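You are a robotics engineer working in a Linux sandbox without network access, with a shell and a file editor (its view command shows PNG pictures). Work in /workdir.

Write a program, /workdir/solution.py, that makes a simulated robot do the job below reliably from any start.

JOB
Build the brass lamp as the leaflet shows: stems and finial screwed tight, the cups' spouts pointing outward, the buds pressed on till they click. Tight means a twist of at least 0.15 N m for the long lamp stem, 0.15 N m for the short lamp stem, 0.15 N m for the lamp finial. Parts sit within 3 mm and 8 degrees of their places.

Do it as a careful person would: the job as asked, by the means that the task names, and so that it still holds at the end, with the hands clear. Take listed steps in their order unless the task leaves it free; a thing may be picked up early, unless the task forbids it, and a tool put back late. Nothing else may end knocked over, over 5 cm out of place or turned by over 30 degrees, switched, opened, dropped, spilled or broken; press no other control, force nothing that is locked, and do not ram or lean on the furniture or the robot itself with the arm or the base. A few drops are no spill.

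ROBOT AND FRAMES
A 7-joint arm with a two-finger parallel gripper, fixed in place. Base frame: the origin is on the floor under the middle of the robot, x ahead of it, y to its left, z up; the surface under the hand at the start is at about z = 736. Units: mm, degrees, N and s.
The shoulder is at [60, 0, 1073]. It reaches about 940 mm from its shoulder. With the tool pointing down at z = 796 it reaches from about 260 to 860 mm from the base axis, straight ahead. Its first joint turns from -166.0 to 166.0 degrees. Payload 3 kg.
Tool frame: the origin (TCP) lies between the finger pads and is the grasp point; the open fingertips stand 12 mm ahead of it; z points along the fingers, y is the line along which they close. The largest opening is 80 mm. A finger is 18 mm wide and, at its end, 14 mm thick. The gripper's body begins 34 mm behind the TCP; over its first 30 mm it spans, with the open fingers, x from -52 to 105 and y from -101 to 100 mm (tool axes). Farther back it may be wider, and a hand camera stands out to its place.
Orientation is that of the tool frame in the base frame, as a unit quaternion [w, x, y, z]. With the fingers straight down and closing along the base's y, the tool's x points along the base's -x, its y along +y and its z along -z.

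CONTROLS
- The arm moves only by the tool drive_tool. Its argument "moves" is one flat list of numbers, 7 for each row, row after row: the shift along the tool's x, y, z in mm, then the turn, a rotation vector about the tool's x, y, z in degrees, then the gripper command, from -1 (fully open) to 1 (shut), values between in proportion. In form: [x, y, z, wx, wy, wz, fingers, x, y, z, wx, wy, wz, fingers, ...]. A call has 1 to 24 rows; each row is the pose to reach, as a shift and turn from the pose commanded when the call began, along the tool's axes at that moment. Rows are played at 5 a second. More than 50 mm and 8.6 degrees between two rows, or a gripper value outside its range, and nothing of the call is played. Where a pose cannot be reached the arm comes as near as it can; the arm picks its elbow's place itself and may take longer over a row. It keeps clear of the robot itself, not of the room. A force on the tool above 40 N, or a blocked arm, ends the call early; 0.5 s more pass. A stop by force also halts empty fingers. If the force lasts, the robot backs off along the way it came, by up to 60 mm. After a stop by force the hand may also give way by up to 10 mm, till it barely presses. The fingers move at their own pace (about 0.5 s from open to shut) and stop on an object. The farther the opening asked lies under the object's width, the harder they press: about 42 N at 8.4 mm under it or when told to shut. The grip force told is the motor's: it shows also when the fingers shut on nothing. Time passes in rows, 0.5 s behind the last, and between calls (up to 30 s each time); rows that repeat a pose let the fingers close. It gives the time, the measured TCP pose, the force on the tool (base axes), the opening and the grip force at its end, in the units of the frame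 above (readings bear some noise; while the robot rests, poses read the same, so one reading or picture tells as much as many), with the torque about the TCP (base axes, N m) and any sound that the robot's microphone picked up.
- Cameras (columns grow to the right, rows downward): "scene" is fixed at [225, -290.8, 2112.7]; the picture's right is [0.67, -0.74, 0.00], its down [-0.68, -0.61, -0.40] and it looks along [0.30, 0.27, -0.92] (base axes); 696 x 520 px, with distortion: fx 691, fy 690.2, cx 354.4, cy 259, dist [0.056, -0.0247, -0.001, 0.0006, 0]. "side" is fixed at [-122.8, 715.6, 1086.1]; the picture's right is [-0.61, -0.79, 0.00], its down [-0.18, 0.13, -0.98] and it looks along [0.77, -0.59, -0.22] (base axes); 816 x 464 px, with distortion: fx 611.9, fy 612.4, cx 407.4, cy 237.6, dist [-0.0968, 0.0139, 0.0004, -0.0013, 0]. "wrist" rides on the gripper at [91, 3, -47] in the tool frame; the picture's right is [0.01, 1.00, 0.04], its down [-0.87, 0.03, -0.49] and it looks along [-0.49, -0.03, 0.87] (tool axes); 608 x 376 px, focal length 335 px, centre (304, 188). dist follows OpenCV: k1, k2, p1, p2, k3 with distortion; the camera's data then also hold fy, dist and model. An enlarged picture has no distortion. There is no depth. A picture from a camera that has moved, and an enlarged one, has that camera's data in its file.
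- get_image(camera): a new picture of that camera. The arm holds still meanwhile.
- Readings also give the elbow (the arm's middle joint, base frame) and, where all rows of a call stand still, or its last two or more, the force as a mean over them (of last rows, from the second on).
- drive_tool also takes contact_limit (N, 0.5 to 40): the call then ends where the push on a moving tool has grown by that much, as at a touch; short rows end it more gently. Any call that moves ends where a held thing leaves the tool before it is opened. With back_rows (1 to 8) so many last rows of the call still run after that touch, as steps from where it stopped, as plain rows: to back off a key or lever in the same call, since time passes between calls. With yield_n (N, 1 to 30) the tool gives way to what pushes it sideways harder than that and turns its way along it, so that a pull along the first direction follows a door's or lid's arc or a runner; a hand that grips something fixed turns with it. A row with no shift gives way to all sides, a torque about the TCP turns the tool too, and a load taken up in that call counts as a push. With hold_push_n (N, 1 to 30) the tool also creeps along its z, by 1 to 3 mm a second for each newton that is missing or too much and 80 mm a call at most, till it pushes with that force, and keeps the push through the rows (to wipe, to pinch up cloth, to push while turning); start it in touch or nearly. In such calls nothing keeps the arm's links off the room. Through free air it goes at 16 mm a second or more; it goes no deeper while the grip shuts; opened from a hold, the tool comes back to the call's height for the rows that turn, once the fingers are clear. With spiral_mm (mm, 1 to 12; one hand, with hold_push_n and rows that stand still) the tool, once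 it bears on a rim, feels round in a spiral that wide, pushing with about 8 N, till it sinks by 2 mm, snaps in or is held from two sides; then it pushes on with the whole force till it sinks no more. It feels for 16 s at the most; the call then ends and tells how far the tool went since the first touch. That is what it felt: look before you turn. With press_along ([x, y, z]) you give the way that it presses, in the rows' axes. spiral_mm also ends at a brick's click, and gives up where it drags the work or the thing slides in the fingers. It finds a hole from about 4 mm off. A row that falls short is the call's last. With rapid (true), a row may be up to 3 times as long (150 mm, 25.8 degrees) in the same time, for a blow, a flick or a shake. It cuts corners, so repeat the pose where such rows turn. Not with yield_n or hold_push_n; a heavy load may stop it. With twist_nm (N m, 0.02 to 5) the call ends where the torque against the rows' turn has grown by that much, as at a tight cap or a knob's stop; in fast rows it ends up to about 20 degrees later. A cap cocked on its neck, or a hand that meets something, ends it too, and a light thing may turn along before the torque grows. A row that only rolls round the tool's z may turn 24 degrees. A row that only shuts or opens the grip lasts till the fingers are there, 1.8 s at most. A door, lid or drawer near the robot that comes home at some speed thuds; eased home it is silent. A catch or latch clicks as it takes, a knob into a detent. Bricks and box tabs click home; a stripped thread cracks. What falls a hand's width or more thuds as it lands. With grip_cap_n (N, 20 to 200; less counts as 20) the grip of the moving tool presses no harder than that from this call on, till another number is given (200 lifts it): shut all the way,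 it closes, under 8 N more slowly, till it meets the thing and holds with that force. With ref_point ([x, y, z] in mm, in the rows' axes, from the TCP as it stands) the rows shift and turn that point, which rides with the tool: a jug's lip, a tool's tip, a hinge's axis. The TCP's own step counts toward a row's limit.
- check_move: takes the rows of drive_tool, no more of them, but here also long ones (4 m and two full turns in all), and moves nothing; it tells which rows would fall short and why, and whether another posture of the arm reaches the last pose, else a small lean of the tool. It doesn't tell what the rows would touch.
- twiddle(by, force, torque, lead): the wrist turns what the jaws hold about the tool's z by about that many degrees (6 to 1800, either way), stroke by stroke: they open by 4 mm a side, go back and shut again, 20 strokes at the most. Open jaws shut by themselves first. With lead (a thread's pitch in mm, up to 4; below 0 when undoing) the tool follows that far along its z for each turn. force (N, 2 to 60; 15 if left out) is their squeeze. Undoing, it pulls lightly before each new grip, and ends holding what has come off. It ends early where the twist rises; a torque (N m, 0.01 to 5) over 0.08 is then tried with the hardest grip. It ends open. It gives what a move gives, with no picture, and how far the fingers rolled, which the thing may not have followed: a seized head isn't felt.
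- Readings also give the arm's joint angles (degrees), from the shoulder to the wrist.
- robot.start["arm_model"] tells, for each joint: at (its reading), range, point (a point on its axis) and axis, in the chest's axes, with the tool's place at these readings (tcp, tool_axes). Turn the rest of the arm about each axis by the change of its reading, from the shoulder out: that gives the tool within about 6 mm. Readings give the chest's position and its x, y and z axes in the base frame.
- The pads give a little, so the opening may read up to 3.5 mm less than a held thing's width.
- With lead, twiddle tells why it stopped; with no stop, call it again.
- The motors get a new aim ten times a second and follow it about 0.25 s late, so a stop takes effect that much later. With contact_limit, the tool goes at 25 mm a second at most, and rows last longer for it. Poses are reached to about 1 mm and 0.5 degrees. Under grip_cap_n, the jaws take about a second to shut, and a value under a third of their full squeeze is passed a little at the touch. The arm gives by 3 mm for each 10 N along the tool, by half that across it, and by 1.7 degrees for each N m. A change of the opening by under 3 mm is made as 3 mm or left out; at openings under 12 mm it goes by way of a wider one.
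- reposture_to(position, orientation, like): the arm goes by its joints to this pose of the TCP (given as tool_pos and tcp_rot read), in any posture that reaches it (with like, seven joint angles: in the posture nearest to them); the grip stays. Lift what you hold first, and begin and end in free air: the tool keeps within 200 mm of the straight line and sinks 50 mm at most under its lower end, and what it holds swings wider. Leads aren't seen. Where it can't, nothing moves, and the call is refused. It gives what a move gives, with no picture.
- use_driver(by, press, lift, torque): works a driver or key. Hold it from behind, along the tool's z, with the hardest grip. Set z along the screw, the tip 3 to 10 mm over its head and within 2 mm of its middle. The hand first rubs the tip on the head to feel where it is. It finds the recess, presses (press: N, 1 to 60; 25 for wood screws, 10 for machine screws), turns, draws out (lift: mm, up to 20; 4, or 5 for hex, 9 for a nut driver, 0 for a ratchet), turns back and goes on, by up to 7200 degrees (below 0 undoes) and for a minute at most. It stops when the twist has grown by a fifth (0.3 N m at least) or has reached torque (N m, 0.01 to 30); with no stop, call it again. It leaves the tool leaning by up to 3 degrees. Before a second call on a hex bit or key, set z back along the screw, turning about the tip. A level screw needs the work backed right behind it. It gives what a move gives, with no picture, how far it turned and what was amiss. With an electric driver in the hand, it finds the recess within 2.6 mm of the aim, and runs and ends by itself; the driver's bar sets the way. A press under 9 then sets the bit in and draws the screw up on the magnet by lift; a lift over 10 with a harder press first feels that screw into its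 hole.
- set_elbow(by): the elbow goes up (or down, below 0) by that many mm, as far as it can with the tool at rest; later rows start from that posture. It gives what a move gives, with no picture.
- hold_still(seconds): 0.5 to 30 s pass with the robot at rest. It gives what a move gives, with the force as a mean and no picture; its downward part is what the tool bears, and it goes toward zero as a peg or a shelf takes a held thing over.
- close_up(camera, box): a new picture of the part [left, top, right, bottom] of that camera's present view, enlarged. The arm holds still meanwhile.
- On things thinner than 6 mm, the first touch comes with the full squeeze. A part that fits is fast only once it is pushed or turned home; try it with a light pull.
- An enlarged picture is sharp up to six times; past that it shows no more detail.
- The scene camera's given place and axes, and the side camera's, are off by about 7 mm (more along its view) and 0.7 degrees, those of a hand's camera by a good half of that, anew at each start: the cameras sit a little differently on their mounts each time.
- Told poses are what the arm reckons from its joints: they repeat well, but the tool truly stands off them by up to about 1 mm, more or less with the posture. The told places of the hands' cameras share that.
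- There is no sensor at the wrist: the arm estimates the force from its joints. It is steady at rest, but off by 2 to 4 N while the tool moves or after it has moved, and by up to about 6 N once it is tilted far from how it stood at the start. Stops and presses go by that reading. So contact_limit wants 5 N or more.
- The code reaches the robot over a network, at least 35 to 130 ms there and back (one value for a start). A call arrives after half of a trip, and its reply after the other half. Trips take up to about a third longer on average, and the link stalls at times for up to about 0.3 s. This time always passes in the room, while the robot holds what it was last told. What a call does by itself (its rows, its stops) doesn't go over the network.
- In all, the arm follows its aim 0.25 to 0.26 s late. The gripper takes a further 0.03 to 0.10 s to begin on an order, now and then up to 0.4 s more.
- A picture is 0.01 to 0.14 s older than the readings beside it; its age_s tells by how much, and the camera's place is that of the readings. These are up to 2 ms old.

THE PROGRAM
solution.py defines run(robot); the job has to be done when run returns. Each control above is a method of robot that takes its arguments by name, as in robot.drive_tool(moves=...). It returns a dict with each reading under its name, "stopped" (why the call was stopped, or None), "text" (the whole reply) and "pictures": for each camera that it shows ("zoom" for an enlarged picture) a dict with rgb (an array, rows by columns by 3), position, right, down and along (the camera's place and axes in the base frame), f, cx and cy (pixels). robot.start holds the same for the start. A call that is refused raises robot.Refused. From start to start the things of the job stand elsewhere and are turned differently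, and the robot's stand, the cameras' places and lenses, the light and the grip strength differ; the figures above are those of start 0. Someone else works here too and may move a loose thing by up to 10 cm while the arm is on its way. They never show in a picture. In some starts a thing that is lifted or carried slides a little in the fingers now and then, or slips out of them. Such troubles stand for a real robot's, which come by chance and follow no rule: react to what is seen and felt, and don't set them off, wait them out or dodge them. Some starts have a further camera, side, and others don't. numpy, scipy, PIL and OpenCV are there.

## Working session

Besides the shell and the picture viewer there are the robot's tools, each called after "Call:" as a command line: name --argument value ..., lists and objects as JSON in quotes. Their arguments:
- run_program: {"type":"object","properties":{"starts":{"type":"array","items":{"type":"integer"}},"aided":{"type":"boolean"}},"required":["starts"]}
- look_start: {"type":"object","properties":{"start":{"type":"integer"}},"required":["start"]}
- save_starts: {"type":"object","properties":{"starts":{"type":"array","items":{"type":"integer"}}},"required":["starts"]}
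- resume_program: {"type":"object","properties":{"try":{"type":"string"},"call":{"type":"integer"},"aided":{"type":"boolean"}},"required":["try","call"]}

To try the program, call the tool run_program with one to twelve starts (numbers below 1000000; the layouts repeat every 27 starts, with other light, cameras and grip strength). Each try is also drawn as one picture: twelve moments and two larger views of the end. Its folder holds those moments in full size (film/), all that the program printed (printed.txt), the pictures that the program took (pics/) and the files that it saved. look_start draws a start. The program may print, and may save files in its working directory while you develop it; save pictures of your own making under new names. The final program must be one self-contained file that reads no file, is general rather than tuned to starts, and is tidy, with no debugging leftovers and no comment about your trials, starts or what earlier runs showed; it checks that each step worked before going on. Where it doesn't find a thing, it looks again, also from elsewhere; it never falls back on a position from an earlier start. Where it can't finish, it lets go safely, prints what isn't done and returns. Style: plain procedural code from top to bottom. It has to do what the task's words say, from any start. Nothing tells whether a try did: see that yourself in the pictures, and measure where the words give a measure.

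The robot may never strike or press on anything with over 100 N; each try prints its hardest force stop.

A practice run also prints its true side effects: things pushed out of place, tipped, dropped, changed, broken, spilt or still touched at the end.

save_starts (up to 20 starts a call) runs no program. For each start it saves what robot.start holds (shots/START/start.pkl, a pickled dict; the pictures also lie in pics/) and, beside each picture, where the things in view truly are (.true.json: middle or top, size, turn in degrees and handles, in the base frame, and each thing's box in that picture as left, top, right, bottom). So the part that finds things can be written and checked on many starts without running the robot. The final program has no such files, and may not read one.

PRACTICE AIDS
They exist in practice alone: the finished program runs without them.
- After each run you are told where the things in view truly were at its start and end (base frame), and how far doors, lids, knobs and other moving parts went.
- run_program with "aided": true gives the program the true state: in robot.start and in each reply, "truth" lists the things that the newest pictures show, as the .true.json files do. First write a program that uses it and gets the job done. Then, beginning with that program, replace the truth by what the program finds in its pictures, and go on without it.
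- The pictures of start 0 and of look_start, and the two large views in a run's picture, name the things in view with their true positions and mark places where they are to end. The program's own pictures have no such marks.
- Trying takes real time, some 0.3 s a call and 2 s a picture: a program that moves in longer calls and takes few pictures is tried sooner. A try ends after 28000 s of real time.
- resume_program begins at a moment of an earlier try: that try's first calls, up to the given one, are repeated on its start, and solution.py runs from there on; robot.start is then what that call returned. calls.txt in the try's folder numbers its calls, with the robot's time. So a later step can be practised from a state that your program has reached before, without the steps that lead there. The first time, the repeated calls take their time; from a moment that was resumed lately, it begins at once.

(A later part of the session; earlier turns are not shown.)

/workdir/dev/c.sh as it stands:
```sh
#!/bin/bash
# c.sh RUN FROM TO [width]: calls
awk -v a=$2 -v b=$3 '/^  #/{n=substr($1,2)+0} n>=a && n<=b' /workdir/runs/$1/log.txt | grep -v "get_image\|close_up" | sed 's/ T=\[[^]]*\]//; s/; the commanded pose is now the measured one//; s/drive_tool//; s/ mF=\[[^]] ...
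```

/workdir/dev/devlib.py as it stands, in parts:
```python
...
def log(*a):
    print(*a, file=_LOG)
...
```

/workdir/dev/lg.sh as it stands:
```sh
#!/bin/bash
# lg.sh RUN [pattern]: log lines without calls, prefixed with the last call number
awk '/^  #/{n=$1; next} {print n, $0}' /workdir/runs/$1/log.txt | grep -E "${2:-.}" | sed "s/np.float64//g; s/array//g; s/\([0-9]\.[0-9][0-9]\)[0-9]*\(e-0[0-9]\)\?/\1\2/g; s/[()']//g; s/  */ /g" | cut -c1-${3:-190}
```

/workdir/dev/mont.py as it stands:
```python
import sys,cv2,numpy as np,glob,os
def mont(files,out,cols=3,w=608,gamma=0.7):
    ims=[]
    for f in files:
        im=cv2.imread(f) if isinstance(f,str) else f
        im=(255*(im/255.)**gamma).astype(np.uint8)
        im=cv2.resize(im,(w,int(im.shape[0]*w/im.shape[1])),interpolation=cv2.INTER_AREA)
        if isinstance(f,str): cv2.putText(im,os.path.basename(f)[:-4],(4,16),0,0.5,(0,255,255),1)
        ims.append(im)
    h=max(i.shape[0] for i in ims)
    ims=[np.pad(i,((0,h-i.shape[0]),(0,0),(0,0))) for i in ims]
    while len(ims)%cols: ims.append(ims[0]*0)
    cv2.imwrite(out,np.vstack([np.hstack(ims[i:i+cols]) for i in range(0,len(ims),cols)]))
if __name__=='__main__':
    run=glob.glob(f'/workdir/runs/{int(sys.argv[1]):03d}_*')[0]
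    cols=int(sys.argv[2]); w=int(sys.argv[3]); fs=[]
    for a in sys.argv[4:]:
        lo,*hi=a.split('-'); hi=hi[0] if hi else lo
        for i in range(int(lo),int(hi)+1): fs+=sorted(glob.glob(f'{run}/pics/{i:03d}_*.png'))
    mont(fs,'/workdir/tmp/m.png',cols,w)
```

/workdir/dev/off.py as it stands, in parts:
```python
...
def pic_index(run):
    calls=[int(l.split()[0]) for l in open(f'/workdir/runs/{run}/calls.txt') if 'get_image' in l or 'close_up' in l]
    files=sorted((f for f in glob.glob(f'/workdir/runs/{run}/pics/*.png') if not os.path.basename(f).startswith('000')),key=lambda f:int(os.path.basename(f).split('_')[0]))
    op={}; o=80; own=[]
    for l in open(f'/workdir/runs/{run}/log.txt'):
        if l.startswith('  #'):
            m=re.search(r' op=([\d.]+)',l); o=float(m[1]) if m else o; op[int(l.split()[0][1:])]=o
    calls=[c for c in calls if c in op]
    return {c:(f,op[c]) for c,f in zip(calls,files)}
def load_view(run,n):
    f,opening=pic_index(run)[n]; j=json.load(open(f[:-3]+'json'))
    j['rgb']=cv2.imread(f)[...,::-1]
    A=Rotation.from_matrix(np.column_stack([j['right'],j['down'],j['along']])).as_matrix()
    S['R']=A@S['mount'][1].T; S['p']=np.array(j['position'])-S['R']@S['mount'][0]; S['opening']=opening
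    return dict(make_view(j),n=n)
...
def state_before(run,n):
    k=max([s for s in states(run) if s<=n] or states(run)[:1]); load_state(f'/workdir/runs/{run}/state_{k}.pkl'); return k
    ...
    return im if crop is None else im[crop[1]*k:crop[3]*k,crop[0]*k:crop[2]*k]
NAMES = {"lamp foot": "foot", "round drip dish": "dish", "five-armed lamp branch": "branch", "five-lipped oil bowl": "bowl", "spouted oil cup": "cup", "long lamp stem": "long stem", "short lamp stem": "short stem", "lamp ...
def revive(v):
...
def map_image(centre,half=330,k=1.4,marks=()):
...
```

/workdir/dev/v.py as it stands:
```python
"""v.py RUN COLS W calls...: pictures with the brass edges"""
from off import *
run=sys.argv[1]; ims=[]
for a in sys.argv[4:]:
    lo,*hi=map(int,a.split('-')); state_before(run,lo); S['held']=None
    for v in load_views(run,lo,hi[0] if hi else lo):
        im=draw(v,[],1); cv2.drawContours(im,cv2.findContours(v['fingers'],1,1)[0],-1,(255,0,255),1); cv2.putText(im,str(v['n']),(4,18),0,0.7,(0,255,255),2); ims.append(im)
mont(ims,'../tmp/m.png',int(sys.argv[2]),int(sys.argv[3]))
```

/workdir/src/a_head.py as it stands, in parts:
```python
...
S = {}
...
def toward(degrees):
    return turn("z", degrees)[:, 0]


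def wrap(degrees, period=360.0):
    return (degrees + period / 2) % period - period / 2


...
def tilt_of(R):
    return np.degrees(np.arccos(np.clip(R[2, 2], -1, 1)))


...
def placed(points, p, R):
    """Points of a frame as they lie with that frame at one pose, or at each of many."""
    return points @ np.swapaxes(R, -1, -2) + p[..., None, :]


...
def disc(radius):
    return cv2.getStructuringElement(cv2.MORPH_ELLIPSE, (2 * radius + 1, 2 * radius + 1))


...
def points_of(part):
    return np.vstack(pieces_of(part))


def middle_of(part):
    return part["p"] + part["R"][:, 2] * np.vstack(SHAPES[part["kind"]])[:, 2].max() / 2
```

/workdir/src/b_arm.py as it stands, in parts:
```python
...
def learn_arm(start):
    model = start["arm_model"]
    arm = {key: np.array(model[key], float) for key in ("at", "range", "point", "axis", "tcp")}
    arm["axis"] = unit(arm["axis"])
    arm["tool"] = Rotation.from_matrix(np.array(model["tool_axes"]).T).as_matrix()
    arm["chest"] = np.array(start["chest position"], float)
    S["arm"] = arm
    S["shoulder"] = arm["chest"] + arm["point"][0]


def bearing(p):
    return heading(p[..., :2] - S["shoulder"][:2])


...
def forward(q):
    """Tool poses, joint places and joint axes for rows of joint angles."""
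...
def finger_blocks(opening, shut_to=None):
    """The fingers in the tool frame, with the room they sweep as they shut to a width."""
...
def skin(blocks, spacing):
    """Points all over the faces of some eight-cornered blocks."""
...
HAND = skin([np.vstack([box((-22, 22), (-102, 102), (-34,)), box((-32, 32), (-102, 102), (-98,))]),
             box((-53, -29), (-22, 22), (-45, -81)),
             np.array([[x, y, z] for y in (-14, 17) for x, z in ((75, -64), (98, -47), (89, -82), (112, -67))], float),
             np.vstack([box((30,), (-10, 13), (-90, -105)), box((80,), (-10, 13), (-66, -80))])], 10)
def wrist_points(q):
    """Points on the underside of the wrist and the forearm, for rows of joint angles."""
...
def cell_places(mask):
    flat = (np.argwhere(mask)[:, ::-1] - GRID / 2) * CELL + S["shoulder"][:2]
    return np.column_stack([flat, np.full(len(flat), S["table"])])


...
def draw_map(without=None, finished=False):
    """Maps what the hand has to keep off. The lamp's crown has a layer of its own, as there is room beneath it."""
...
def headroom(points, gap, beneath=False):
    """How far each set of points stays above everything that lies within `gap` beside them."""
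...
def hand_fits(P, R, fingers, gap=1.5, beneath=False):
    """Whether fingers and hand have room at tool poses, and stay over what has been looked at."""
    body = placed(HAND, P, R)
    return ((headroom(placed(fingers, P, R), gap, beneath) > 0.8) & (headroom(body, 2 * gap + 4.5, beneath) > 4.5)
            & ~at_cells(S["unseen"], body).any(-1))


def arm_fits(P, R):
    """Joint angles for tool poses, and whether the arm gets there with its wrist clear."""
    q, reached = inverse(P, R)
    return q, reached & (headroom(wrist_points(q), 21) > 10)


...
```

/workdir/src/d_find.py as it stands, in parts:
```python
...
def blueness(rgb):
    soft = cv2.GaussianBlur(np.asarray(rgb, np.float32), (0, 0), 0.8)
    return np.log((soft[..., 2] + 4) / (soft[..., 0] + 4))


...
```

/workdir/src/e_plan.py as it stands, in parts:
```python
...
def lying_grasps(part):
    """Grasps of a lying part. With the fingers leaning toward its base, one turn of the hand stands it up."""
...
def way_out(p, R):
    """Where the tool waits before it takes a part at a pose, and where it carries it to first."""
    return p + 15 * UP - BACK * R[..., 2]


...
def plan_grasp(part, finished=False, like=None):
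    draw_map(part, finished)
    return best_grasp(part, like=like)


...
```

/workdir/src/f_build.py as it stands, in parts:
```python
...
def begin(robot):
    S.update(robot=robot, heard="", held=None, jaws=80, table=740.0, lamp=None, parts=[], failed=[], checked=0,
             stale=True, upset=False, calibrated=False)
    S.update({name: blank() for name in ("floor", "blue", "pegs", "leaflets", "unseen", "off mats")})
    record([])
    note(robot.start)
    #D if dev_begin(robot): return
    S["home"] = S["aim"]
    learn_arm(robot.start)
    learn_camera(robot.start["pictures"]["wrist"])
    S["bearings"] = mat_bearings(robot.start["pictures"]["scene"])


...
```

View /workdir/tmp/m.png

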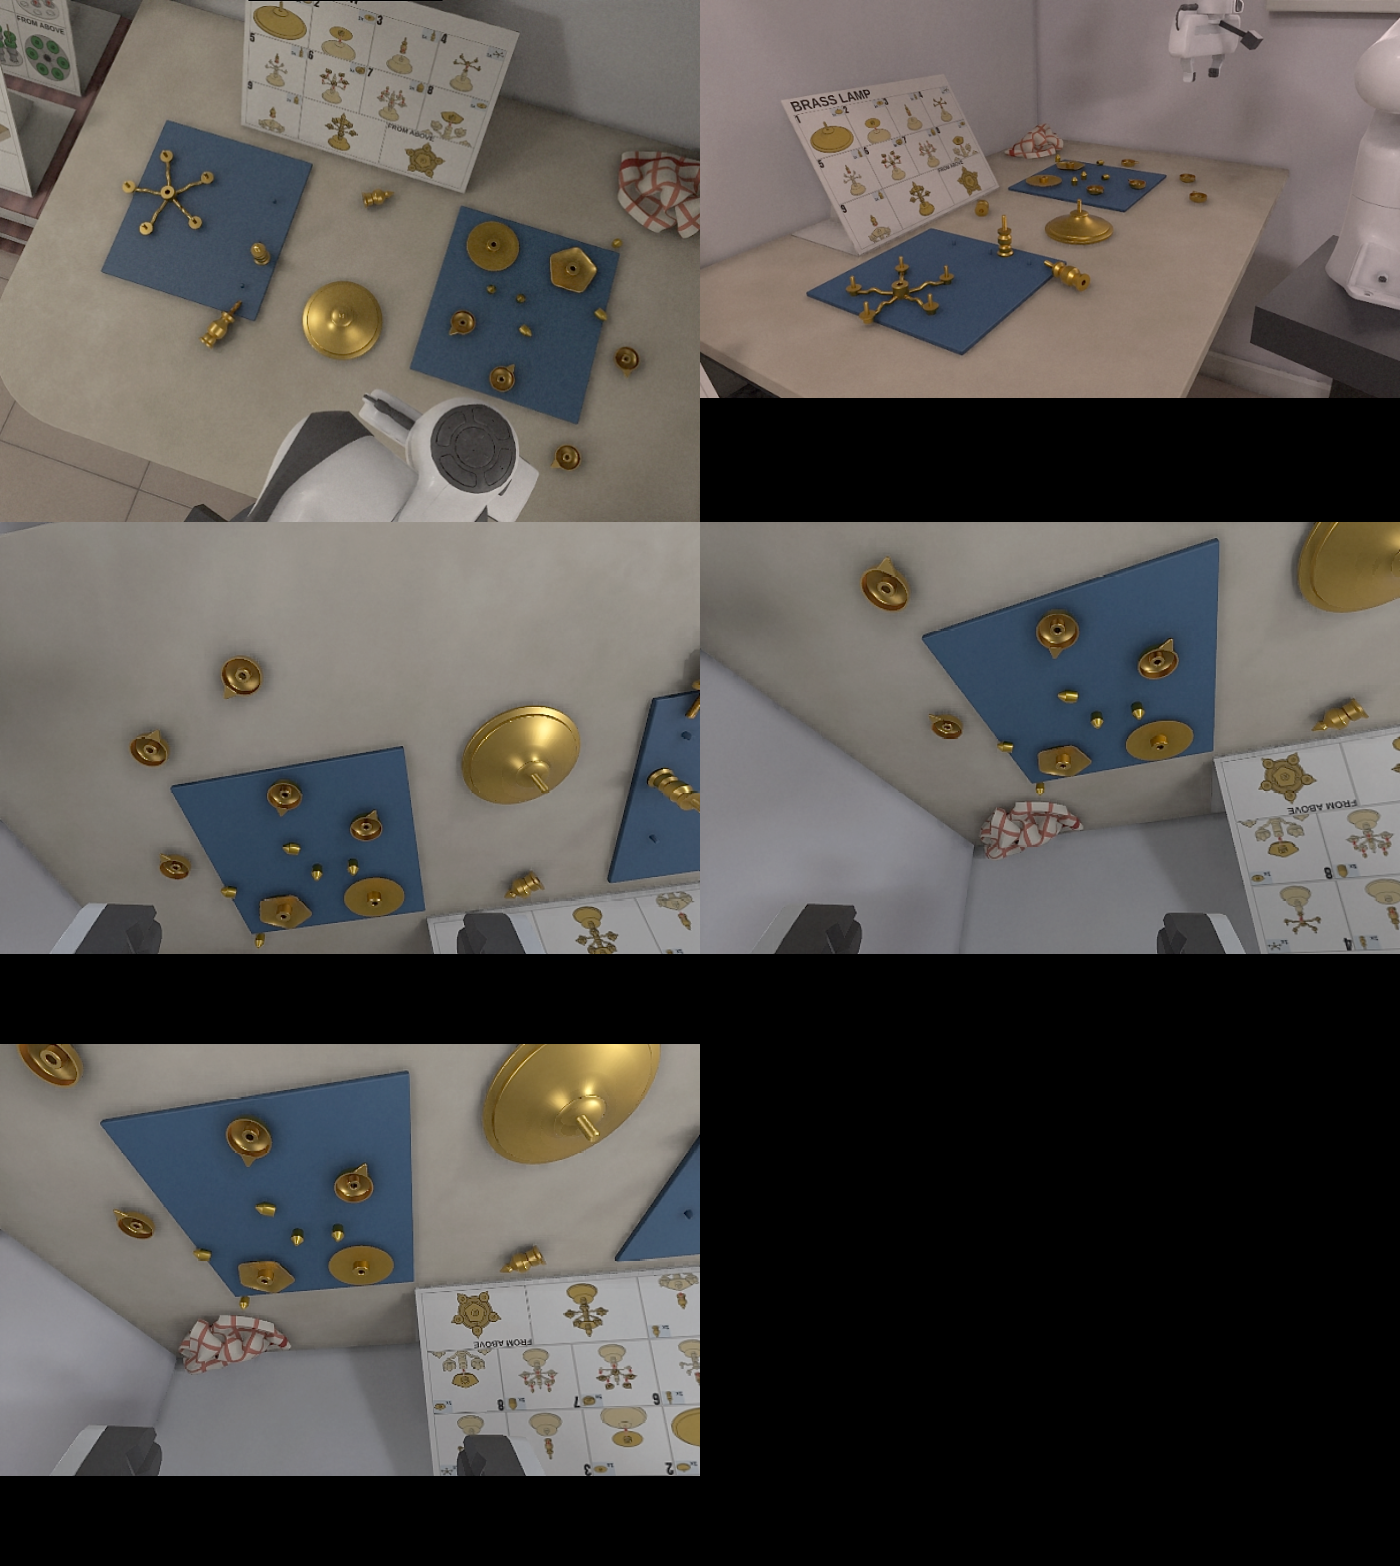

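```bash
cd /workdir/dev; cat > t9.py <<'EOF'
from off import *
state_before('015_start102',70)
def rect(c,z,yaw,org,W=1700,H=1200,k=0.2):
    u=np.arange(-W/2,W/2,1/k); v=np.arange(H/2,-H/2,-1/k); U,V=np.meshgrid(u,v)
    P=org+V[...,None]*toward(yaw)+U[...,None]*toward(yaw-90); P[...,2]=z
    d=(P-c['position'])@np.column_stack([c['right'],c['down'],c['along']]); x=d[...,:2]/np.maximum(d[...,2:],1)
    r2=np.minimum((x**2).sum(-1,keepdims=True),1.2); D=c.get('dist',[0]*5); x=x*(1+D[0]*r2+D[1]*r2**2)
    px=(x*c['f']+[c['cx'],c['cy']]).astype(np.float32)
    return cv2.remap(np.asarray(c['rgb'],np.uint8),px[...,0],px[...,1],cv2.INTER_LINEAR)
ims=[]
for n in range(27):
    st=pickle.load(open(f'../shots/{n}/start.pkl','rb'))
    T=json.load(open(glob.glob(f'../shots/{n}/pics/*scene.true.json')[0])); T=T['things'] if isinstance(T,dict) else T
    f=np.array([x['centre'] for x in T if x['name']=='lamp foot'][0],float); z=f[2]-33
    a=rect(st['pictures']['scene'],z,0,f,k=0.5); b=blueness(a); m=cv2.morphologyEx(((b>np.median(b[a.sum(-1)>0])+0.5)&(a.sum(-1)>0)).astype(np.uint8),cv2.MORPH_OPEN,disc(4))
    e=max(cv2.findContours(m,0,2)[0],key=cv2.contourArea); yaw=bearing(f)+wrap(-cv2.minAreaRect(e)[2]-bearing(f),90)
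    im=rect(st['pictures']['scene'],z,yaw,f)
    for cam in ('wrist','side'):
        if cam in st['pictures']: im=np.where(im.sum(-1,keepdims=True)>0,im,rect(st['pictures'][cam],z,yaw,f))
    im=im[...,::-1].copy(); cv2.putText(im,str(n),(4,18),0,0.6,(0,255,255),2)
    s=S['shoulder']-f; cv2.circle(im,(int(170+0.2*s@toward(yaw-90)),int(120-0.2*s@toward(yaw))),4,(0,0,255),-1)
    ims.append(im)
mont(ims,'../tmp/m.png',5,340)
EOF
python3 t9.py
```

```text
(no output)
```

View /workdir/tmp/m.png

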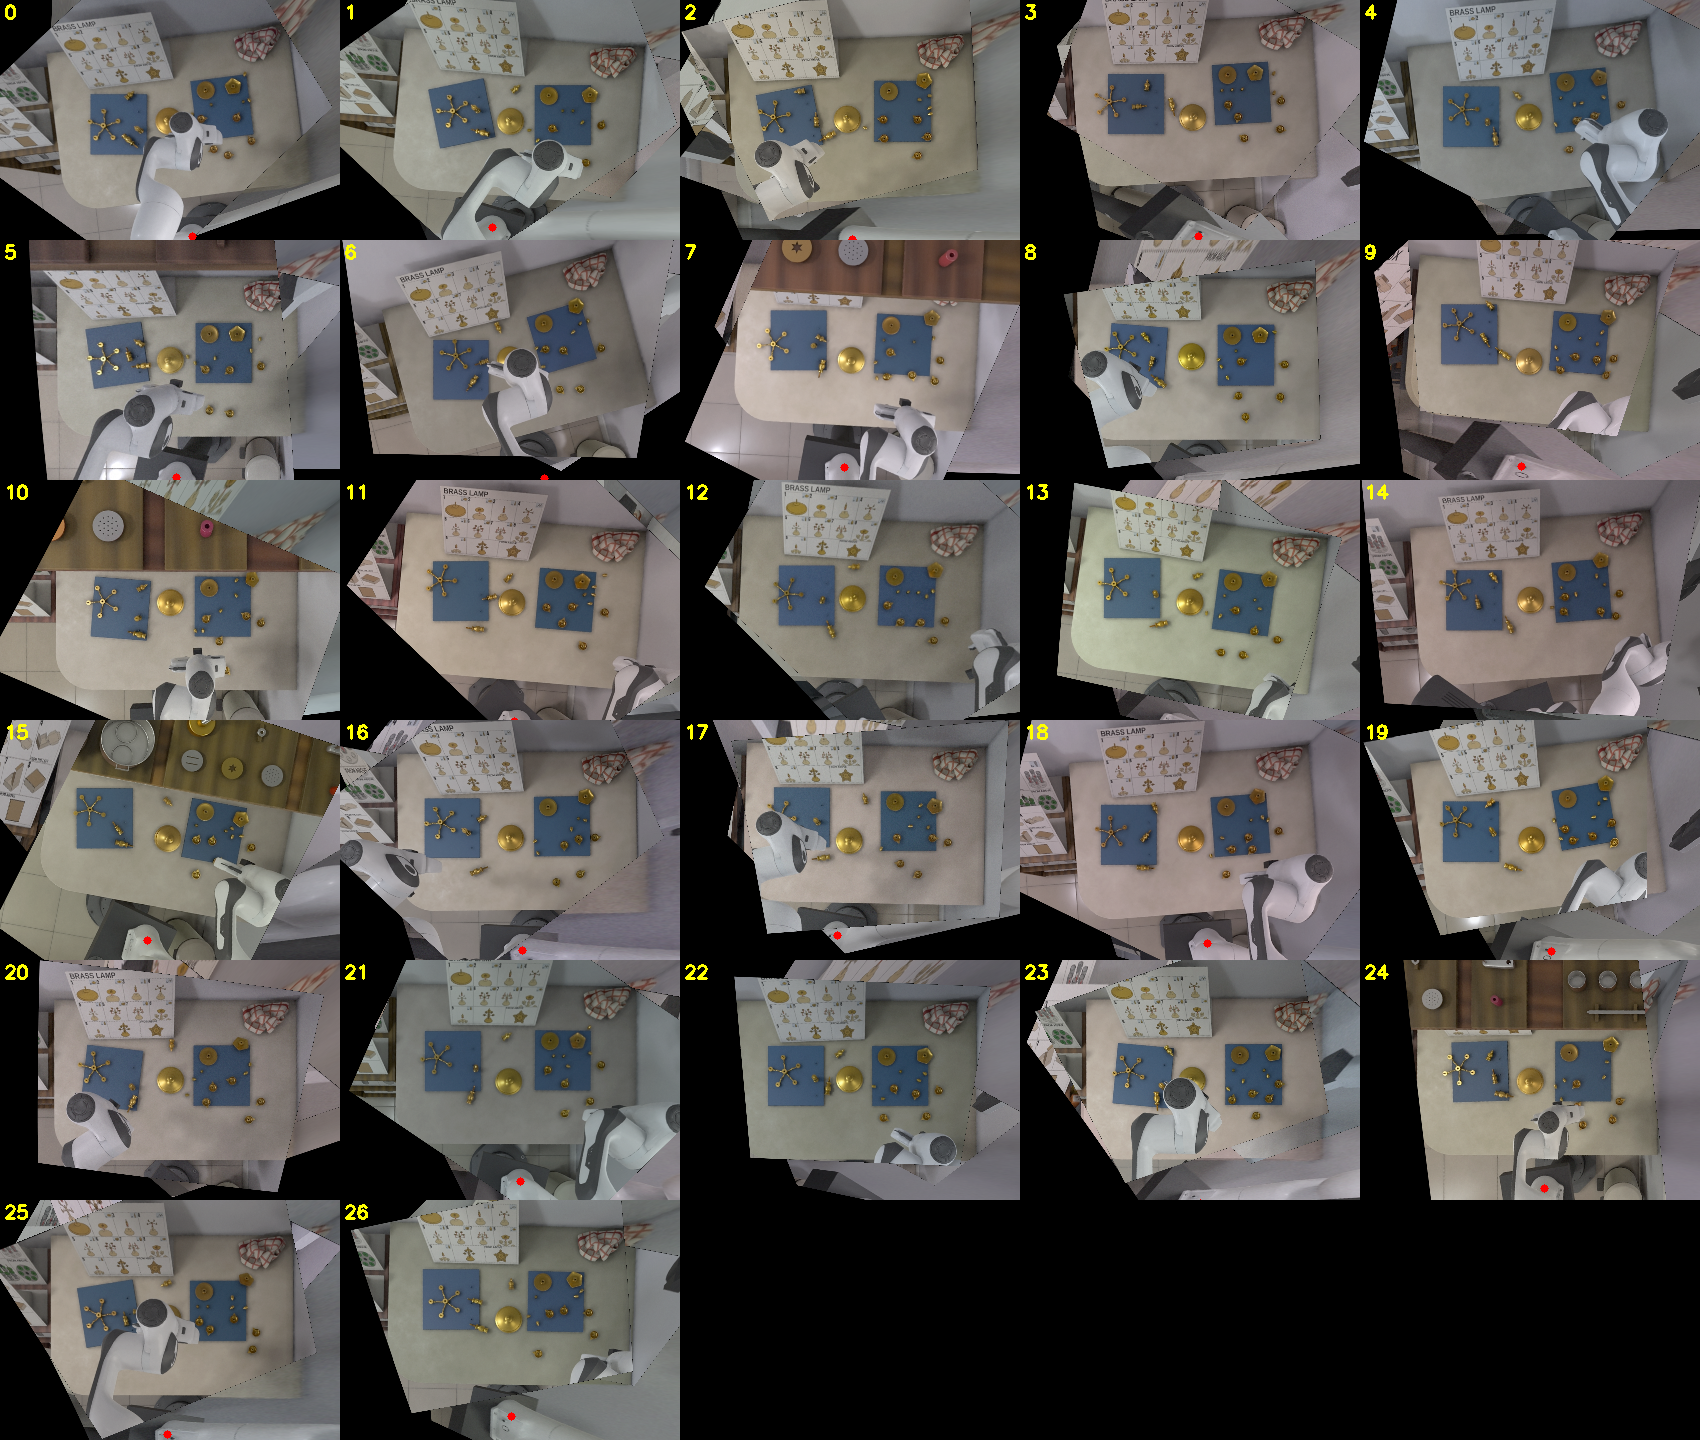

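```bash
cd /workdir/dev; cat >> t9.py <<'EOF'
EOF
python3 - <<'EOF'
src=open('t9.py').read().replace("for n in range(27):","A=[];Bv=[]\nfor n,y in ((7,330),(10,145),(24,250),(5,450)):").replace("mont(ims,'../tmp/m.png',5,340)","""    c=np.array(st['pictures']['scene']['position']); cy=(c-f)@toward(yaw); h=c[2]-z
    A.append([1,-(cy-y)/h]); Bv.append(y); print(n,round(cy),round(h))
print(np.linalg.lstsq(np.array(A),np.array(Bv),rcond=None)[:2])
u=toward(14.6+90)
for q in ([-39,54,15,72,31,69,61],[-24,27,-12,100,6,50,-5]):
    q=np.array([q],float)+0.5*np.sign(q); p,R=forward(q)[:2]; w=wrist_points(q)[0]; h=placed(HAND,p[0],R[0])
    print(p,'wrist',(w@u).min(),np.argmin(w@u)//20,'hand',(h@u).min(),HAND[np.argmin(h@u)])
print('mats',(cell_places(S['floor'])@u).min())
""")
exec(src)
EOF
```

```text
7 97 1166
10 9 1147
24 14 1470
5 -6 1036
(array([104.3 , 824.33]), array([7438.37]))
[[ 737.73 -239.68  856.32]] wrist -607.6386642611484 2 hand -547.9004576662277 [-32. 102. -98.]
[[ 602.05 -389.5   945.48]] wrist -565.7639882117826 0 hand -616.3148210987105 [ -32. -102.  -98.]
mats -366.53694109438936
```

```bash
cd /workdir && dev/lg.sh 015_start100 "MISHAP|PICK|HOLD|SET DOWN|forget" 170 | head -22; echo; for n in 103 106; do dev/lg.sh 015_start$n "PICK|SET DOWN|forget" 150 | head -12; echo; done
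```

```text
#68 PICK dish [785.41 233.36 747.7 ] tilt 0 score 0.97 {p: [785.41, 233.36, 766.7 ], width: 22, regrasps: 0, cost: -39.99, jaws: 34} 5.72e-06
#74 HOLD dish [-0.61 -0.33 0.28] [-0. 0.01 -0. ] 0.74 -> 0.92 taken
#74 HOLD dish [-0.43 -0.26 0.14] [0.04 0.98 0.49] 0.74 -> 0.87 
#96 PICK bud [671.14 262.18 747.42] tilt 90 score 0.90 {p: [661.96, 256.82, 756.27], width: 22.09, regrasps: 2, cost: 263.18, jaws: 34.09} 20.0
#102 HOLD bud [0.03 0.02 0.15] [0. 0. 0.] 0.97 -> 0.99 taken
#102 HOLD bud [0.05 0.03 0.13] [0.05 1.41 0.13] 0.97 -> 0.99 
#102 SET DOWN bud {p: [533.95, 1.73, 755.54], width: 22.4, spot: [535. , 1.06, 739.87], regrasps: 1, cost: 302.65, jaws: 34.4} lean 20.00 tilt 90.12
#123 PICK long stem [363.35 388.51 754.76] tilt 90 score 0.93 {p: [366.27, 359.64, 757.64], width: 29.6, regrasps: 2, cost: 213.07, jaws: 41.6} 0.24
#129 PICK long stem [363.35 388.63 754.75] tilt 89 score 0.95 {p: [366.22, 359.8 , 758. ], width: 29.6, regrasps: 2, cost: 171.24, jaws: 41.6} 0.50
#135 HOLD long stem [ 0.03 -0.22 0.48] [-0. -0. 0.] 0.94 -> 0.98 taken
#135 HOLD long stem [ 0.02 -0.24 0.47] [ 0. -0.2 0.03] 0.94 -> 0.98 
#135 SET DOWN long stem {p: [238.26, 488.54, 757.39], width: 31.1, spot: [239.92, 471.86, 739.87], regrasps: 1, cost: 300.05, jaws: 43.1} lean 0.50 tilt 89.79
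#156 PICK long stem [231.82 517.93 753.98] tilt 90 score 0.92 {p: [240.81, 461.34, 764.38], width: 25.7, regrasps: 1, cost: 182.87, jaws: 32.7} 36.67
#162 HOLD long stem [ 0.02 -0.6 1.74] [0. 0. 0.] 0.17 -> 0.31 
#162 HOLD long stem [3.68 0.04 4.66] [ 0.02 -10.68 3.43] 0.17 -> 0.51 
#162 SET DOWN long stem {p: [276.15, 480.34, 798.86], width: 26.6, spot: [270.44, 475.52, 739.87], regrasps: 0, cost: 25.67, jaws: 38.6} lean 53.64 tilt 4.50
#163 MISHAP something has come to lie on a free spot [set_down]
#179 HOLD long stem [ 0. -1.05 2.1 ] [0. 0. 0.] 0.18 -> 0.29 
#179 HOLD long stem [ 3.58 -0.44 4.61] [ -0.01 -10.2 2.96] 0.18 -> 0.47 
#179 SET DOWN long stem {p: [269.18, 482.85, 798.86], width: 26.6, spot: [270.5 , 475.49, 739.87], regrasps: 0, cost: 21.90, jaws: 38.6} lean 53.64 tilt 4.50
#180 MISHAP something has come to lie on a free spot [recover, set_down]
#196 HOLD long stem [-0.02 0.64 0.52] [-0. 0. -0.] 0.24 -> 0.32 

#62 PICK dish [787.31 297.72 749.91] tilt 0 score 0.96 {p: [787.31, 297.72, 768.91], width: 22, regrasps: 0, cost: -39.98, jaws: 34} 8.23e-06
#89 PICK bud [630.05 265.47 756.47] tilt 90 score 0.91 {p: [626.05, 276.25, 762.97], width: 14.8, regrasps: 2, cost: 178.24, jaws: 26.8} 2.41e-06
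#95 SET DOWN bud {p: [324.22, 448.62, 755.04], width: 15.8, spot: [324.53, 447.79, 741.42], regrasps: 1, cost: 300.02, jaws: 27.8} lean 2.41e-06 tilt 
#114 PICK short stem [507.49 538.26 749.89] tilt 0 score 0.90 {p: [507.49, 538.26, 791.39], width: 23.9, regrasps: 0, cost: -39.97, jaws: 35.9} 1.10e-
#120 SET DOWN short stem {p: [361.18, 327.58, 782.65], width: 25.0, spot: [361.08, 327.78, 741.42], regrasps: 0, cost: 0.56, jaws: 37.0} lean 0.06 til
#139 PICK long stem [471.55 449.47 756.67] tilt 90 score 0.94 {p: [498.2 , 461.03, 762.42], width: 29.6, regrasps: 2, cost: 176.77, jaws: 41.6} 0.48
#145 SET DOWN long stem {p: [407.27, 235.31, 761.42], width: 30.6, spot: [422.97, 230.65, 741.42], regrasps: 1, cost: 302.77, jaws: 42.6} lean 0.48 ti
#164 PICK long stem [380.54 242.88 756.18] tilt 90 score 0.94 {p: [411.11, 233.78, 762.1 ], width: 29.6, regrasps: 1, cost: 78.63, jaws: 41.6} 47.63
#170 SET DOWN long stem {p: [251.73, 623.52, 775.15], width: 30.8, spot: [252.35, 626.22, 741.42], regrasps: 0, cost: 35.54, jaws: 42.8} lean 37.58 ti
#189 PICK long stem [252.55 626.87 741.45] tilt 0 score 0.78 {p: [252.55, 626.87, 803.45], width: 25.7, regrasps: 0, cost: -39.97, jaws: 37.7} 1.23e-0
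#219 PICK branch [458.32 685.41 749.55] tilt 0 score 0.87 {p: [458.32, 685.41, 771.55], width: 24.2, regrasps: 0, cost: -39.98, jaws: 36.2} 4.35e-06
#246 PICK short stem [360.69 327.98 741.83] tilt 0 score 0.89 {p: [360.69, 327.98, 783.33], width: 23.9, regrasps: 0, cost: -39.98, jaws: 35.9} 1.05e-

#76 PICK dish [779.21 -77.64 758.57] tilt 0 score 0.94 {p: [779.21, -77.64, 777.57], width: 22, regrasps: 0, cost: -39.98, jaws: 34} 5.97e-06
#103 PICK bud [701.39 -57.04 758.32] tilt 0 score 0.89 {p: [701.39, -57.04, 775.82], width: 14.8, regrasps: 0, cost: 5.00, jaws: 21.8} 4.67e-06
#109 SET DOWN bud {p: [ 509.18, -230.69, 768.24], width: 15.6, spot: [ 509.12, -231.2 , 750.84], regrasps: 0, cost: 0.53, jaws: 27.6} lean 0.02 tilt 0
#128 PICK cup [626.36 -76.24 758.33] tilt 0 score 0.92 {p: [626.36, -76.24, 773.33], width: 39.9, regrasps: 0, cost: -39.97, jaws: 51.9} 5.26e-06
#134 SET DOWN cup {p: [378.69, 411.22, 766.24], width: 39.0, spot: [378.62, 411.21, 750.84], regrasps: 0, cost: 0.42, jaws: 51.0} lean 0.00 tilt 0.11
#153 PICK long stem [627.49 248.79 773.07] tilt 99 score 0.94 {p: [630.34, 218.28, 772.97], width: 29.6, regrasps: 2, cost: 189.40, jaws: 41.6} 5.58
#161 SET DOWN long stem {p: [383.5 , 248.37, 773.44], width: 30.8, spot: [384.87, 233.75, 750.84], regrasps: 1, cost: 301.34, jaws: 42.8} lean 5.58 ti
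#184 PICK long stem [383.87 279.94 764.52] tilt 90 score 0.96 {p: [386.49, 251.58, 770.56], width: 29.6, regrasps: 1, cost: 90.73, jaws: 41.6} 31.81
#190 SET DOWN long stem {p: [417.35, 271.78, 780.74], width: 31.4, spot: [414.46, 269.4 , 750.84], regrasps: 0, cost: 24.73, jaws: 43.4} lean 53.26 ti
#209 PICK long stem [413.49 268.82 750.6 ] tilt 0 score 0.96 {p: [413.49, 268.82, 812.6 ], width: 25.7, regrasps: 0, cost: -39.98, jaws: 37.7} 1.84e-0
#237 PICK branch [584.46 412.64 758.77] tilt 0 score 0.94 {p: [584.6 , 411.31, 783.12], width: 24.2, regrasps: 0, cost: -28.42, jaws: 36.2} 19.99
#264 PICK short stem [555.47 270.73 771.61] tilt 92 score 0.95 {p: [579.11, 282.57, 781.97], width: 23.6, regrasps: 1, cost: 116.14, jaws: 35.6} 31.22
```

```bash
cd /workdir && cat > dev/seq.py <<'EOF'
"""seq.py RUN...: compact story of a run"""
import sys,re
for run in sys.argv[1:]:
    out=[];n=0;last=None
    for l in open(f'/workdir/runs/{run}/log.txt'):
        if l.startswith('  #'):
            n=int(l.split()[0][1:])
            if 'to=[0.0,0.0,0.0,0.0,0.0,0.0,1.0]' in l and 'n=2' in l and last: out.append(last); last=None
            if 'leant' in l or 'passed its limit' in l or 'blocked' in l: out.append(f'!!HIT#{n}')
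            if re.search('heard=.*(thud|crack)',l): out.append(f'!thud#{n}')
        elif l.startswith('PICK'):
            m=re.match(r"PICK ([a-z ]+) \[.*tilt (\d+).*'regrasps': (\d).*\} ([\d.e-]+)",l)
            if m: last=f"| {n} {m[1].replace(' stem','')}{'' if m[2]=='0' else '/'+m[2]}{'' if m[3]=='0' else ' r'+m[3]}{'' if float(m[4])<1 else ' L%.0f'%float(m[4])}"
        elif l.startswith('   touch'): 
            z=float(l.strip(' ]\n').split()[-1]); out.append('down'+(f'({z:.0f})' if abs(z+0.7)>2 else ''))
        elif l.startswith('SLIP ON'): out.append('ON'+re.search(r' (-?[\d.]+) \[',l)[1])
        elif l.startswith('SPIRAL'): out.append('sp'+re.search(r' (-?[\d.]+) \[',l)[1])
        elif l.startswith('PRESSED'): out.append('' if 'snap' in l else 'NOSNAP')
        elif l.startswith('SCREW') and 'None' not in l: out.append('scr'+l.split()[1][:-2])
        elif l.startswith('MISHAP'): out.append(f"<<{n} {l[7:].split('[')[0][:48]}>>")
        elif l.startswith('   TWIST'): out.append('t'+re.search(r'\] (-?[\d.]+) score',l)[1])
        elif l.startswith('NOTE'): out.append('{'+l[5:].strip()+'}')
    print(run,re.sub(' +',' ',' '.join(out)))
EOF
python3 dev/seq.py 015_start107 015_start101 015_start105
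```

```text
015_start107 | 76 dish ON-0.1 | 104 bud/90 r1 L43 down | 130 bud/90 r2 <<134 the bud left the fingers >> | 192 long/83 r1 L36 down | 223 long ON5.7 scr1919 | 255 branch ON0.6 | 282 short/91 r2 L32 down | 307 short/94 r1 L47 down | 330 short ON5.5 scr1456 | 358 cup <<361 the fingers missed the cup >> | 418 cup ON0.3 | 439 cup ON-0.1 | 460 cup ON0.1 | 482 cup ON0.6 | 503 cup r1 L20 down | 530 cup ON-0.2 t-0.7 t-1.0 t-0.2 t0.9 t0.9 | 563 bud r1 L30 down | 588 bud ON1.9 | 610 bud/90 r1 L48 down | 637 bud <<641 the bud left the fingers >> | 695 bud ON0.8 | 725 bud/90 r1 L43 down | 750 bud ON0.3 | 771 bud/128 r2 down | 796 bud ON1.8 | 829 bud/120 r2 L2 down | 855 bud/120 r2 L2 down(2) | 881 bud/120 r2 L2 down | 907 bud/109 r2 L49 down | 933 bud/135 r2 L32 down | 959 bud/111 r2 L51 down | 985 bud/124 r2 L19 down | 1010 bud/117 r2 down | 1036 bud/118 r2 L13 down | 1061 bud/122 r2 L4 down | 1087 bud/117 r2 L12 down | 1112 bud/117 r2 L12 down | 1137 bud/116 r2 L11 down | 1163 bud/117 r2 L12 down | 1188 bud/120 r2 L15 down | 1213 bud/115 r2 L3 down(2) | 1239 bud/118 r2 L13 down | 1264 bud/114 r2 L4 down(2) | 1290 bud/118 r2 L13 down | 1315 bud/115 r2 L3 down(1)
015_start101 | 72 dish ON0.1 | 101 bud/90 r2 down | 132 bud/90 r2 down | 163 bud down | 195 finial/89 r2 L29 down <<222 the fingers met something on their way to the lo>> | 268 long/90 r1 L30 down | 293 long ON5.4 scr1445 | 323 branch L20 ON0.0 | 350 short ON5.2 scr1444 | 378 cup ON-0.5 | 399 cup ON-0.3 | 420 cup ON-0.1 | 442 cup <<445 the fingers missed the cup >> | 491 cup ON-1.5 | 516 cup r1 down | 543 cup ON-1.6 t-0.7 t-0.5 t0.2 t-0.4 t0.6 | 570 bud ON2.0 | 592 bud/90 r1 L48 down | 618 bud ON0.1 | 639 bud/90 r1 L48 down | 665 bud ON1.8 | 690 bud/90 r1 L32 down | 715 bud ON0.3 | 736 bud/90 r2 down | 761 bud/90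 r1 L43 down | 788 bud ON1.4 t-0.7 t-0.5 t-0.1 t-0.8 t0.6 | 819 bowl/18 r1 L32 down | 844 bowl ON-0.5 t-0.7 t-0.4 t-0.0 t-0.8 t0.7 t0.6 | 871 finial/89 r1 L47 down | 898 finial ON7.2 scr2186 t-0.4 t-0.2 t-0.0 t-0.7 t0.5 t-3.0
015_start105 | 76 dish ON-0.0 | 103 bud/90 r2 down | 130 bud/90 r1 L43 down | 157 short/92 r2 L17 down | 183 bud/90 r1 L32 down | 209 long/92 r1 L30 down | 236 long ON4.5 scr1429 | 266 branch ON-0.1 | 293 short/92 r1 L45 down | 325 short ON4.5 scr1466 | 354 cup ON-0.2 | 375 cup ON-0.2 | 396 cup ON0.0 | 421 cup ON-0.4 | 445 cup ON0.4 t0.1 t-0.6 t-0.1 t-0.1 t0.2 | 475 bud ON0.3 | 496 bud ON1.9 | 520 bud/90 r1 L48 down | 551 bud ON1.2 | 573 bud/90 r2 down | 599 bud/90 r1 L48 down | 624 bud ON1.2 | 646 bud/90 r2 down | 671 bud/90 r1 L32 down | 696 bud/90 r1 L32 down | 721 bud ON0.4 t0.0 t-0.3 t-0.4 t-0.1 t0.1 | 750 bowl ON-0.6 t0.1 t-0.3 t-0.4 t-0.0 t0.2 t-0.2 | 777 finial/90 r2 L10 down | 804 finial/90 r1 L28 down | 829 finial ON7.4 scr2280 t-0.2 t-0.3 t-0.1 t0.1 t0.4 t-1.3
```

```bash
cd /workdir && dev/c.sh 015_start107 359 362 250; dev/c.sh 015_start101 443 446 250; dev/c.sh 015_start107 236 239 420; dev/lg.sh 015_start107 "LAMP|forget" 100 | awk '{split($1,a,"#"); if (a[2]>225 && a[2]<430) print}'; dev/lg.sh 015_start101 "forget|PICK (cup|long)" 100; cd dev; python3 v.py 015_start107 4 420 358 829 855 1036; cp ../tmp/m.png ../tmp/m1.png;  python3 v.py 015_start100 4 420 156 162 163 179; python3 -c "
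import cv2,numpy as np
cv2.imwrite('../tmp/m.png',np.vstack([cv2.imread('../tmp/m1.png'),cv2.imread('../tmp/m.png')]))"
```

```text
  #359  n=2 to=[-0.2,0.1,10.0,0.0,-0.0,0.5,-0.3] -> t=764.2 p=[545.2,-315.9,797.2] F=[2.2,0.0,1.2] op=51.9 gf=0.0 q=[-22,31,-10,119,10,29,-13]
  #360  contact_limit=7 n=11 to=[-0.1,-0.1,50.1,0.0,-0.0,-0.0,-0.3] -> t=767.0 p=[545.5,-316.3,746.9] F=[1.4,-0.3,1.3] op=51.9 gf=0.0 q=[-24,38,-8,117,12,24,-14]
  #361  n=2 to=[0.0,0.0,0.0,0.0,0.0,0.0,1.0] -> t=768.3 p=[545.4,-316.1,746.8] F=[1.4,-0.3,1.3] op=0.0 gf=28.2 q=[-23,38,-8,117,12,24,-14]
MISHAP the fingers missed the cup ['pick_up']
  #362  n=2 to=[0.0,0.0,0.0,0.0,0.0,0.0,0.8] -> t=769.5 p=[545.4,-316.2,746.8] F=[1.4,-0.2,1.3] op=6.0 gf=0.0 q=[-23,38,-8,117,12,24,-14]
  #443  n=2 to=[0.6,-0.4,9.6,-0.0,0.1,1.9,-0.3] -> t=818.8 p=[703.5,187.4,808.8] F=[-0.6,-1.5,0.6] op=52.0 gf=0.0 q=[33,43,-19,97,19,42,69]
  #444  contact_limit=7 n=11 to=[-0.0,0.3,50.3,-0.1,-0.1,-0.1,-0.3] -> t=821.5 p=[703.6,187.8,758.2] F=[-0.7,-0.6,0.3] op=52.0 gf=0.0 q=[31,49,-17,95,21,38,68]
  #445  n=2 to=[0.0,0.0,0.0,0.0,0.0,0.0,1.0] -> t=822.7 p=[703.7,187.8,758.3] F=[-0.7,-0.6,0.4] op=0.0 gf=24.2 q=[31,49,-17,95,21,38,68]
MISHAP the fingers missed the cup ['pick_up']
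  #446  n=2 to=[0.0,0.0,0.0,0.0,0.0,0.0,0.8] -> t=824.0 p=[703.7,187.8,758.3] F=[-0.6,-0.5,0.4] op=6.0 gf=0.0 q=[31,49,-17,95,21,38,68]
  #236  contact_limit=7 n=10 to=[-0.0,0.1,19.1,-0.0,0.0,0.0,1.0] -> stopped=stopped in row 7: TOUCH the tool got t=341.6 p=[528.3,114.0,853.9] F=[1.8,0.2,-3.8] op=25.1 gf=40.2 q=[0,12,13,141,-6,27,1]
SLIP ON long stem 5.7 [-0.22  0.39 -5.73]
  #237 twiddle by=1800 lead=1.25 torque=0.25 -> t=402.9 p=[528.8,114.3,851.3] F=[2.7,-0.2,-0.3] op=39.3 gf=0.1 q=[21,12,-7,141,3,26,105] fingers rolled=1010.0 strokes=7
SCREW 1010.0 851.3 None
  #238 twiddle by=1800 lead=1.25 torque=0.25 -> t=478.3 p=[527.8,114.0,848.9] F=[3.3,0.7,0.0] op=40.0 gf=0.1 q=[-2,13,15,141,-6,26,-111] fingers rolled=709.0 strokes=8
SCREW 1719.0 848.9 None
  #239 twiddle by=1800 lead=1.25 torque=0.25 -> stopped=the twist at the wrist rose to the torque asked for t=489.8 p=[527.9,113.8,848.8] F=[2.2,-1.1,0.1] op=38.9 gf=0.1 q=[-2,13,15,141,-6,26,-111] fingers rolled=0.0 strokes=2
SCREW 1919.0 848.8 the twist at the wrist rose to the torque asked for
#231 LAMP [528.51 114.13 732. ] [0.27 0.26 0.09] turn 0.0 score 0.94
#234 LAMP [528.74 114.17 731.82] [ 0.23 0.04 -0.18] turn 0.0 score 0.96
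#247 LAMP [527.7 112.36 731.83] [-1.04 -1.81 0.01] turn 0.0 score 0.89
#263 LAMP [527.99 112.56 732.08] [0.29 0.2 0.25] turn 0.0 score 0.93
#266 LAMP [528.25 112.73 731.92] [ 0.26 0.17 -0.17] turn 0.0 score 0.95
#276 LAMP [528.4 112.45 732.1 ] [ 0.15 -0.28 0.19] turn 0.2 score 0.87
#338 LAMP [528.55 112.34 732.31] [ 0.15 -0.11 0.2 ] turn 0.1 score 0.91
#341 LAMP [528.65 112.42 732.23] [ 0.1 0.07 -0.08] turn 0.0 score 0.92
#352 LAMP [528.28 112.27 732.05] [-0.38 -0.15 -0.17] turn -4.2 score 0.87
#376 LAMP [528.41 112.39 732.06] [-0.23 0.01 2.68] turn -0.0 score 0.87
#406 forget cup [ 545.13 -316.17 732.5 ] tilt 0 score 0.00
#426 LAMP [528.17 112.38 732.32] [-0.24 -0.01 0.25] turn -0.1 score 0.91
#429 LAMP [528.37 112.42 732.12] [ 0.2 0.04 -0.2 ] turn 0.1 score 0.92
#220 PICK long stem [357.68 520.79 757.54] tilt 91 score 0.92 {p: [325.96, 515.47, 765.37], width: 2
#268 PICK long stem [356.58 523.43 757.35] tilt 90 score 0.93 {p: [328.81, 519.06, 765.94], width: 2
#293 PICK long stem [230.67 471.71 734.38] tilt 0 score 0.90 {p: [230.67, 471.71, 796.38], width: 25
#378 PICK cup [604.49 5.07 734.65] tilt 0 score 0.88 {p: [604.49, 5.07, 749.65], width: 39.9, regras
#399 PICK cup [711.07 12.57 735.1 ] tilt 0 score 0.91 {p: [711.07, 12.57, 750.1 ], width: 39.9, regr
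#420 PICK cup [543.92 225.38 742.28] tilt 0 score 0.95 {p: [543.92, 225.38, 757.28], width: 39.9, re
#442 PICK cup [703.89 187.74 743. ] tilt 0 score 0.89 {p: [703.89, 187.74, 758. ], width: 39.9, regr
#484 forget cup [703.89 187.74 742.26] tilt 0 score 0.00
#491 PICK cup [774. 247.57 742.31] tilt 0 score 0.80 {p: [774. , 247.57, 757.31], width: 39.9, regra
#516 PICK cup [620.74 242.31 742.5 ] tilt 0 score 0.82 {p: [620.74, 242.31, 757.5 ], width: 39.9, re
#543 PICK cup [632.42 213.99 742.43] tilt 0 score 0.82 {p: [632.42, 213.99, 757.43], width: 39.9, re
```

View /workdir/tmp/m.png

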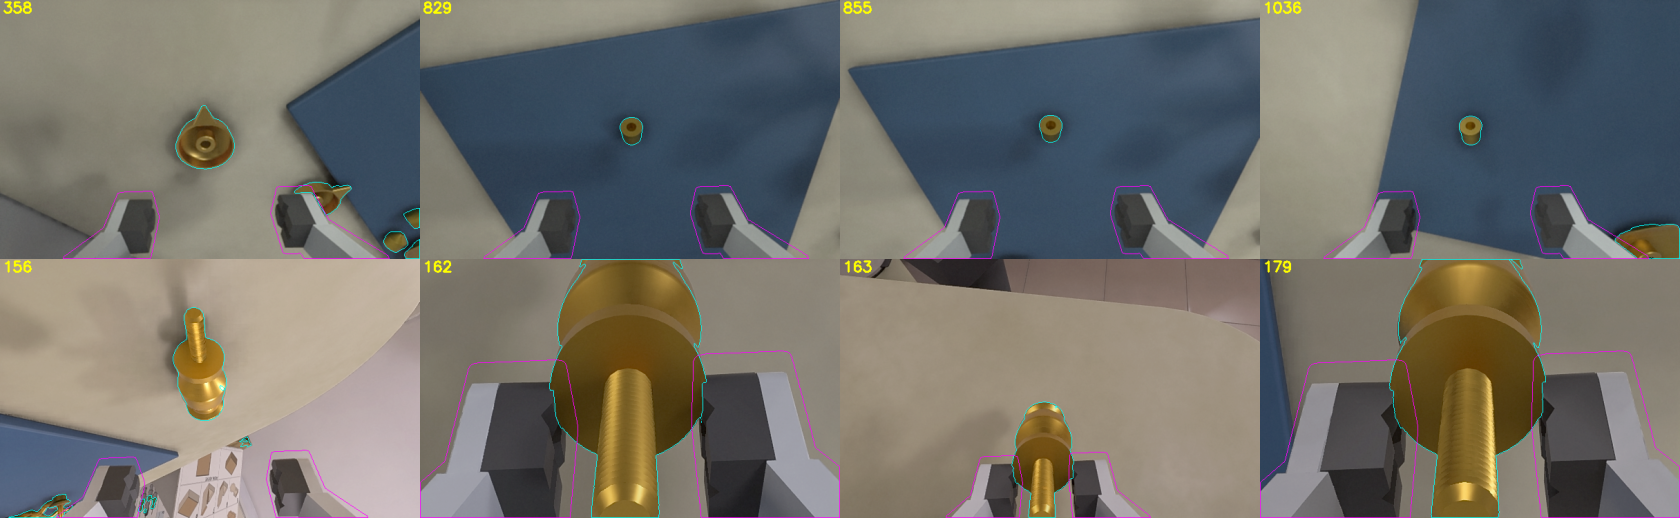

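```bash
cd /workdir/dev && cat > t9.py <<'EOF'
from off import *
ims=[]
for run in ('015_start103','015_start106'):
    state_before(run,100)
    part=[p for p in S['parts'] if p['kind']=='finial'][0]
    draw_map(part)
    G=lying_grasps(part); P=np.array([g['p'] for g in G]); R=np.array([g['R'] for g in G]); W=np.array([g['width'] for g in G])
    f=np.array([headroom(placed(skin(finger_blocks(w+7,w),4),p,r),1.5,True)>0.8 for p,r,w in zip(P,R,W)]); h=headroom(placed(HAND,P,R),7.5,True)>4.5
    a=arm_fits(P,R)[1]; b=arm_fits(way_out(P,R),R)[1]
    wo=[hand_fits(P + s * (way_out(P, R) - P), R, skin(finger_blocks(30), 10), 3, beneath=s < 1) for s in (.2,.4,.6,.8,1)]
    print(len(S['built']),len(G),f.sum(),h.sum(),(f&h).sum(),(f&h&a).sum(),(f&h&a&b).sum(),[(f&h&a&b&w).sum() for w in wo])
    g=plan_grasp(part); print(g and g['cost']); g=plan_grasp(part,True); print(g and (g['cost'],g['regrasps'],180-tilt_of(g['R'])))
    ims.append(map_image(middle_of(part),200,2.5,[(points_of(part),(255,255,255))]+([(placed(HAND,g['p'],g['R']),(0,0,0))] if g else [])))
    state_before(run,1000); part=[p for p in S['parts'] if p['kind']=='finial'][0]; draw_map(part)
    ims.append(map_image(middle_of(part),200,2.5,[(points_of(part),(255,255,255))]))
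mont(ims,'../tmp/m.png',4,420)
import re
for run in ('015_start107','015_start104'):
    rows=[];last=None
    for l in open(f'../runs/{run}/log.txt'):
        m=re.search(r' T=(\[[^]]*\]).* q=(\[[^]]*\])',l)
        if m and 'drive_tool' in l:
            T,q=eval(m[1]),eval(m[2]); R=forward(np.array([q],float))[1][0]
            if last and abs(q[6]-last[6])>5 and R[2,2]<-0.99: rows.append((np.sign(q[6]-last[6]),T[2]))
            last=q
    rows=np.array(rows)
    for s in (1,-1): x=rows[rows[:,0]==s,1]; print(run,s,len(x),x.mean().round(3),x.std().round(3))
EOF
python3 t9.py
```

```text
1 288 192 3 3 0 0 [0, 0, 0, 0, 0]
None
None
1 288 169 3 3 0 0 [0, 0, 0, 0, 0]
None
None
015_start107 1 45 0.056 0.124
015_start107 -1 35 0.06 0.1
015_start104 1 37 0.074 0.077
015_start104 -1 45 0.015 0.082
```

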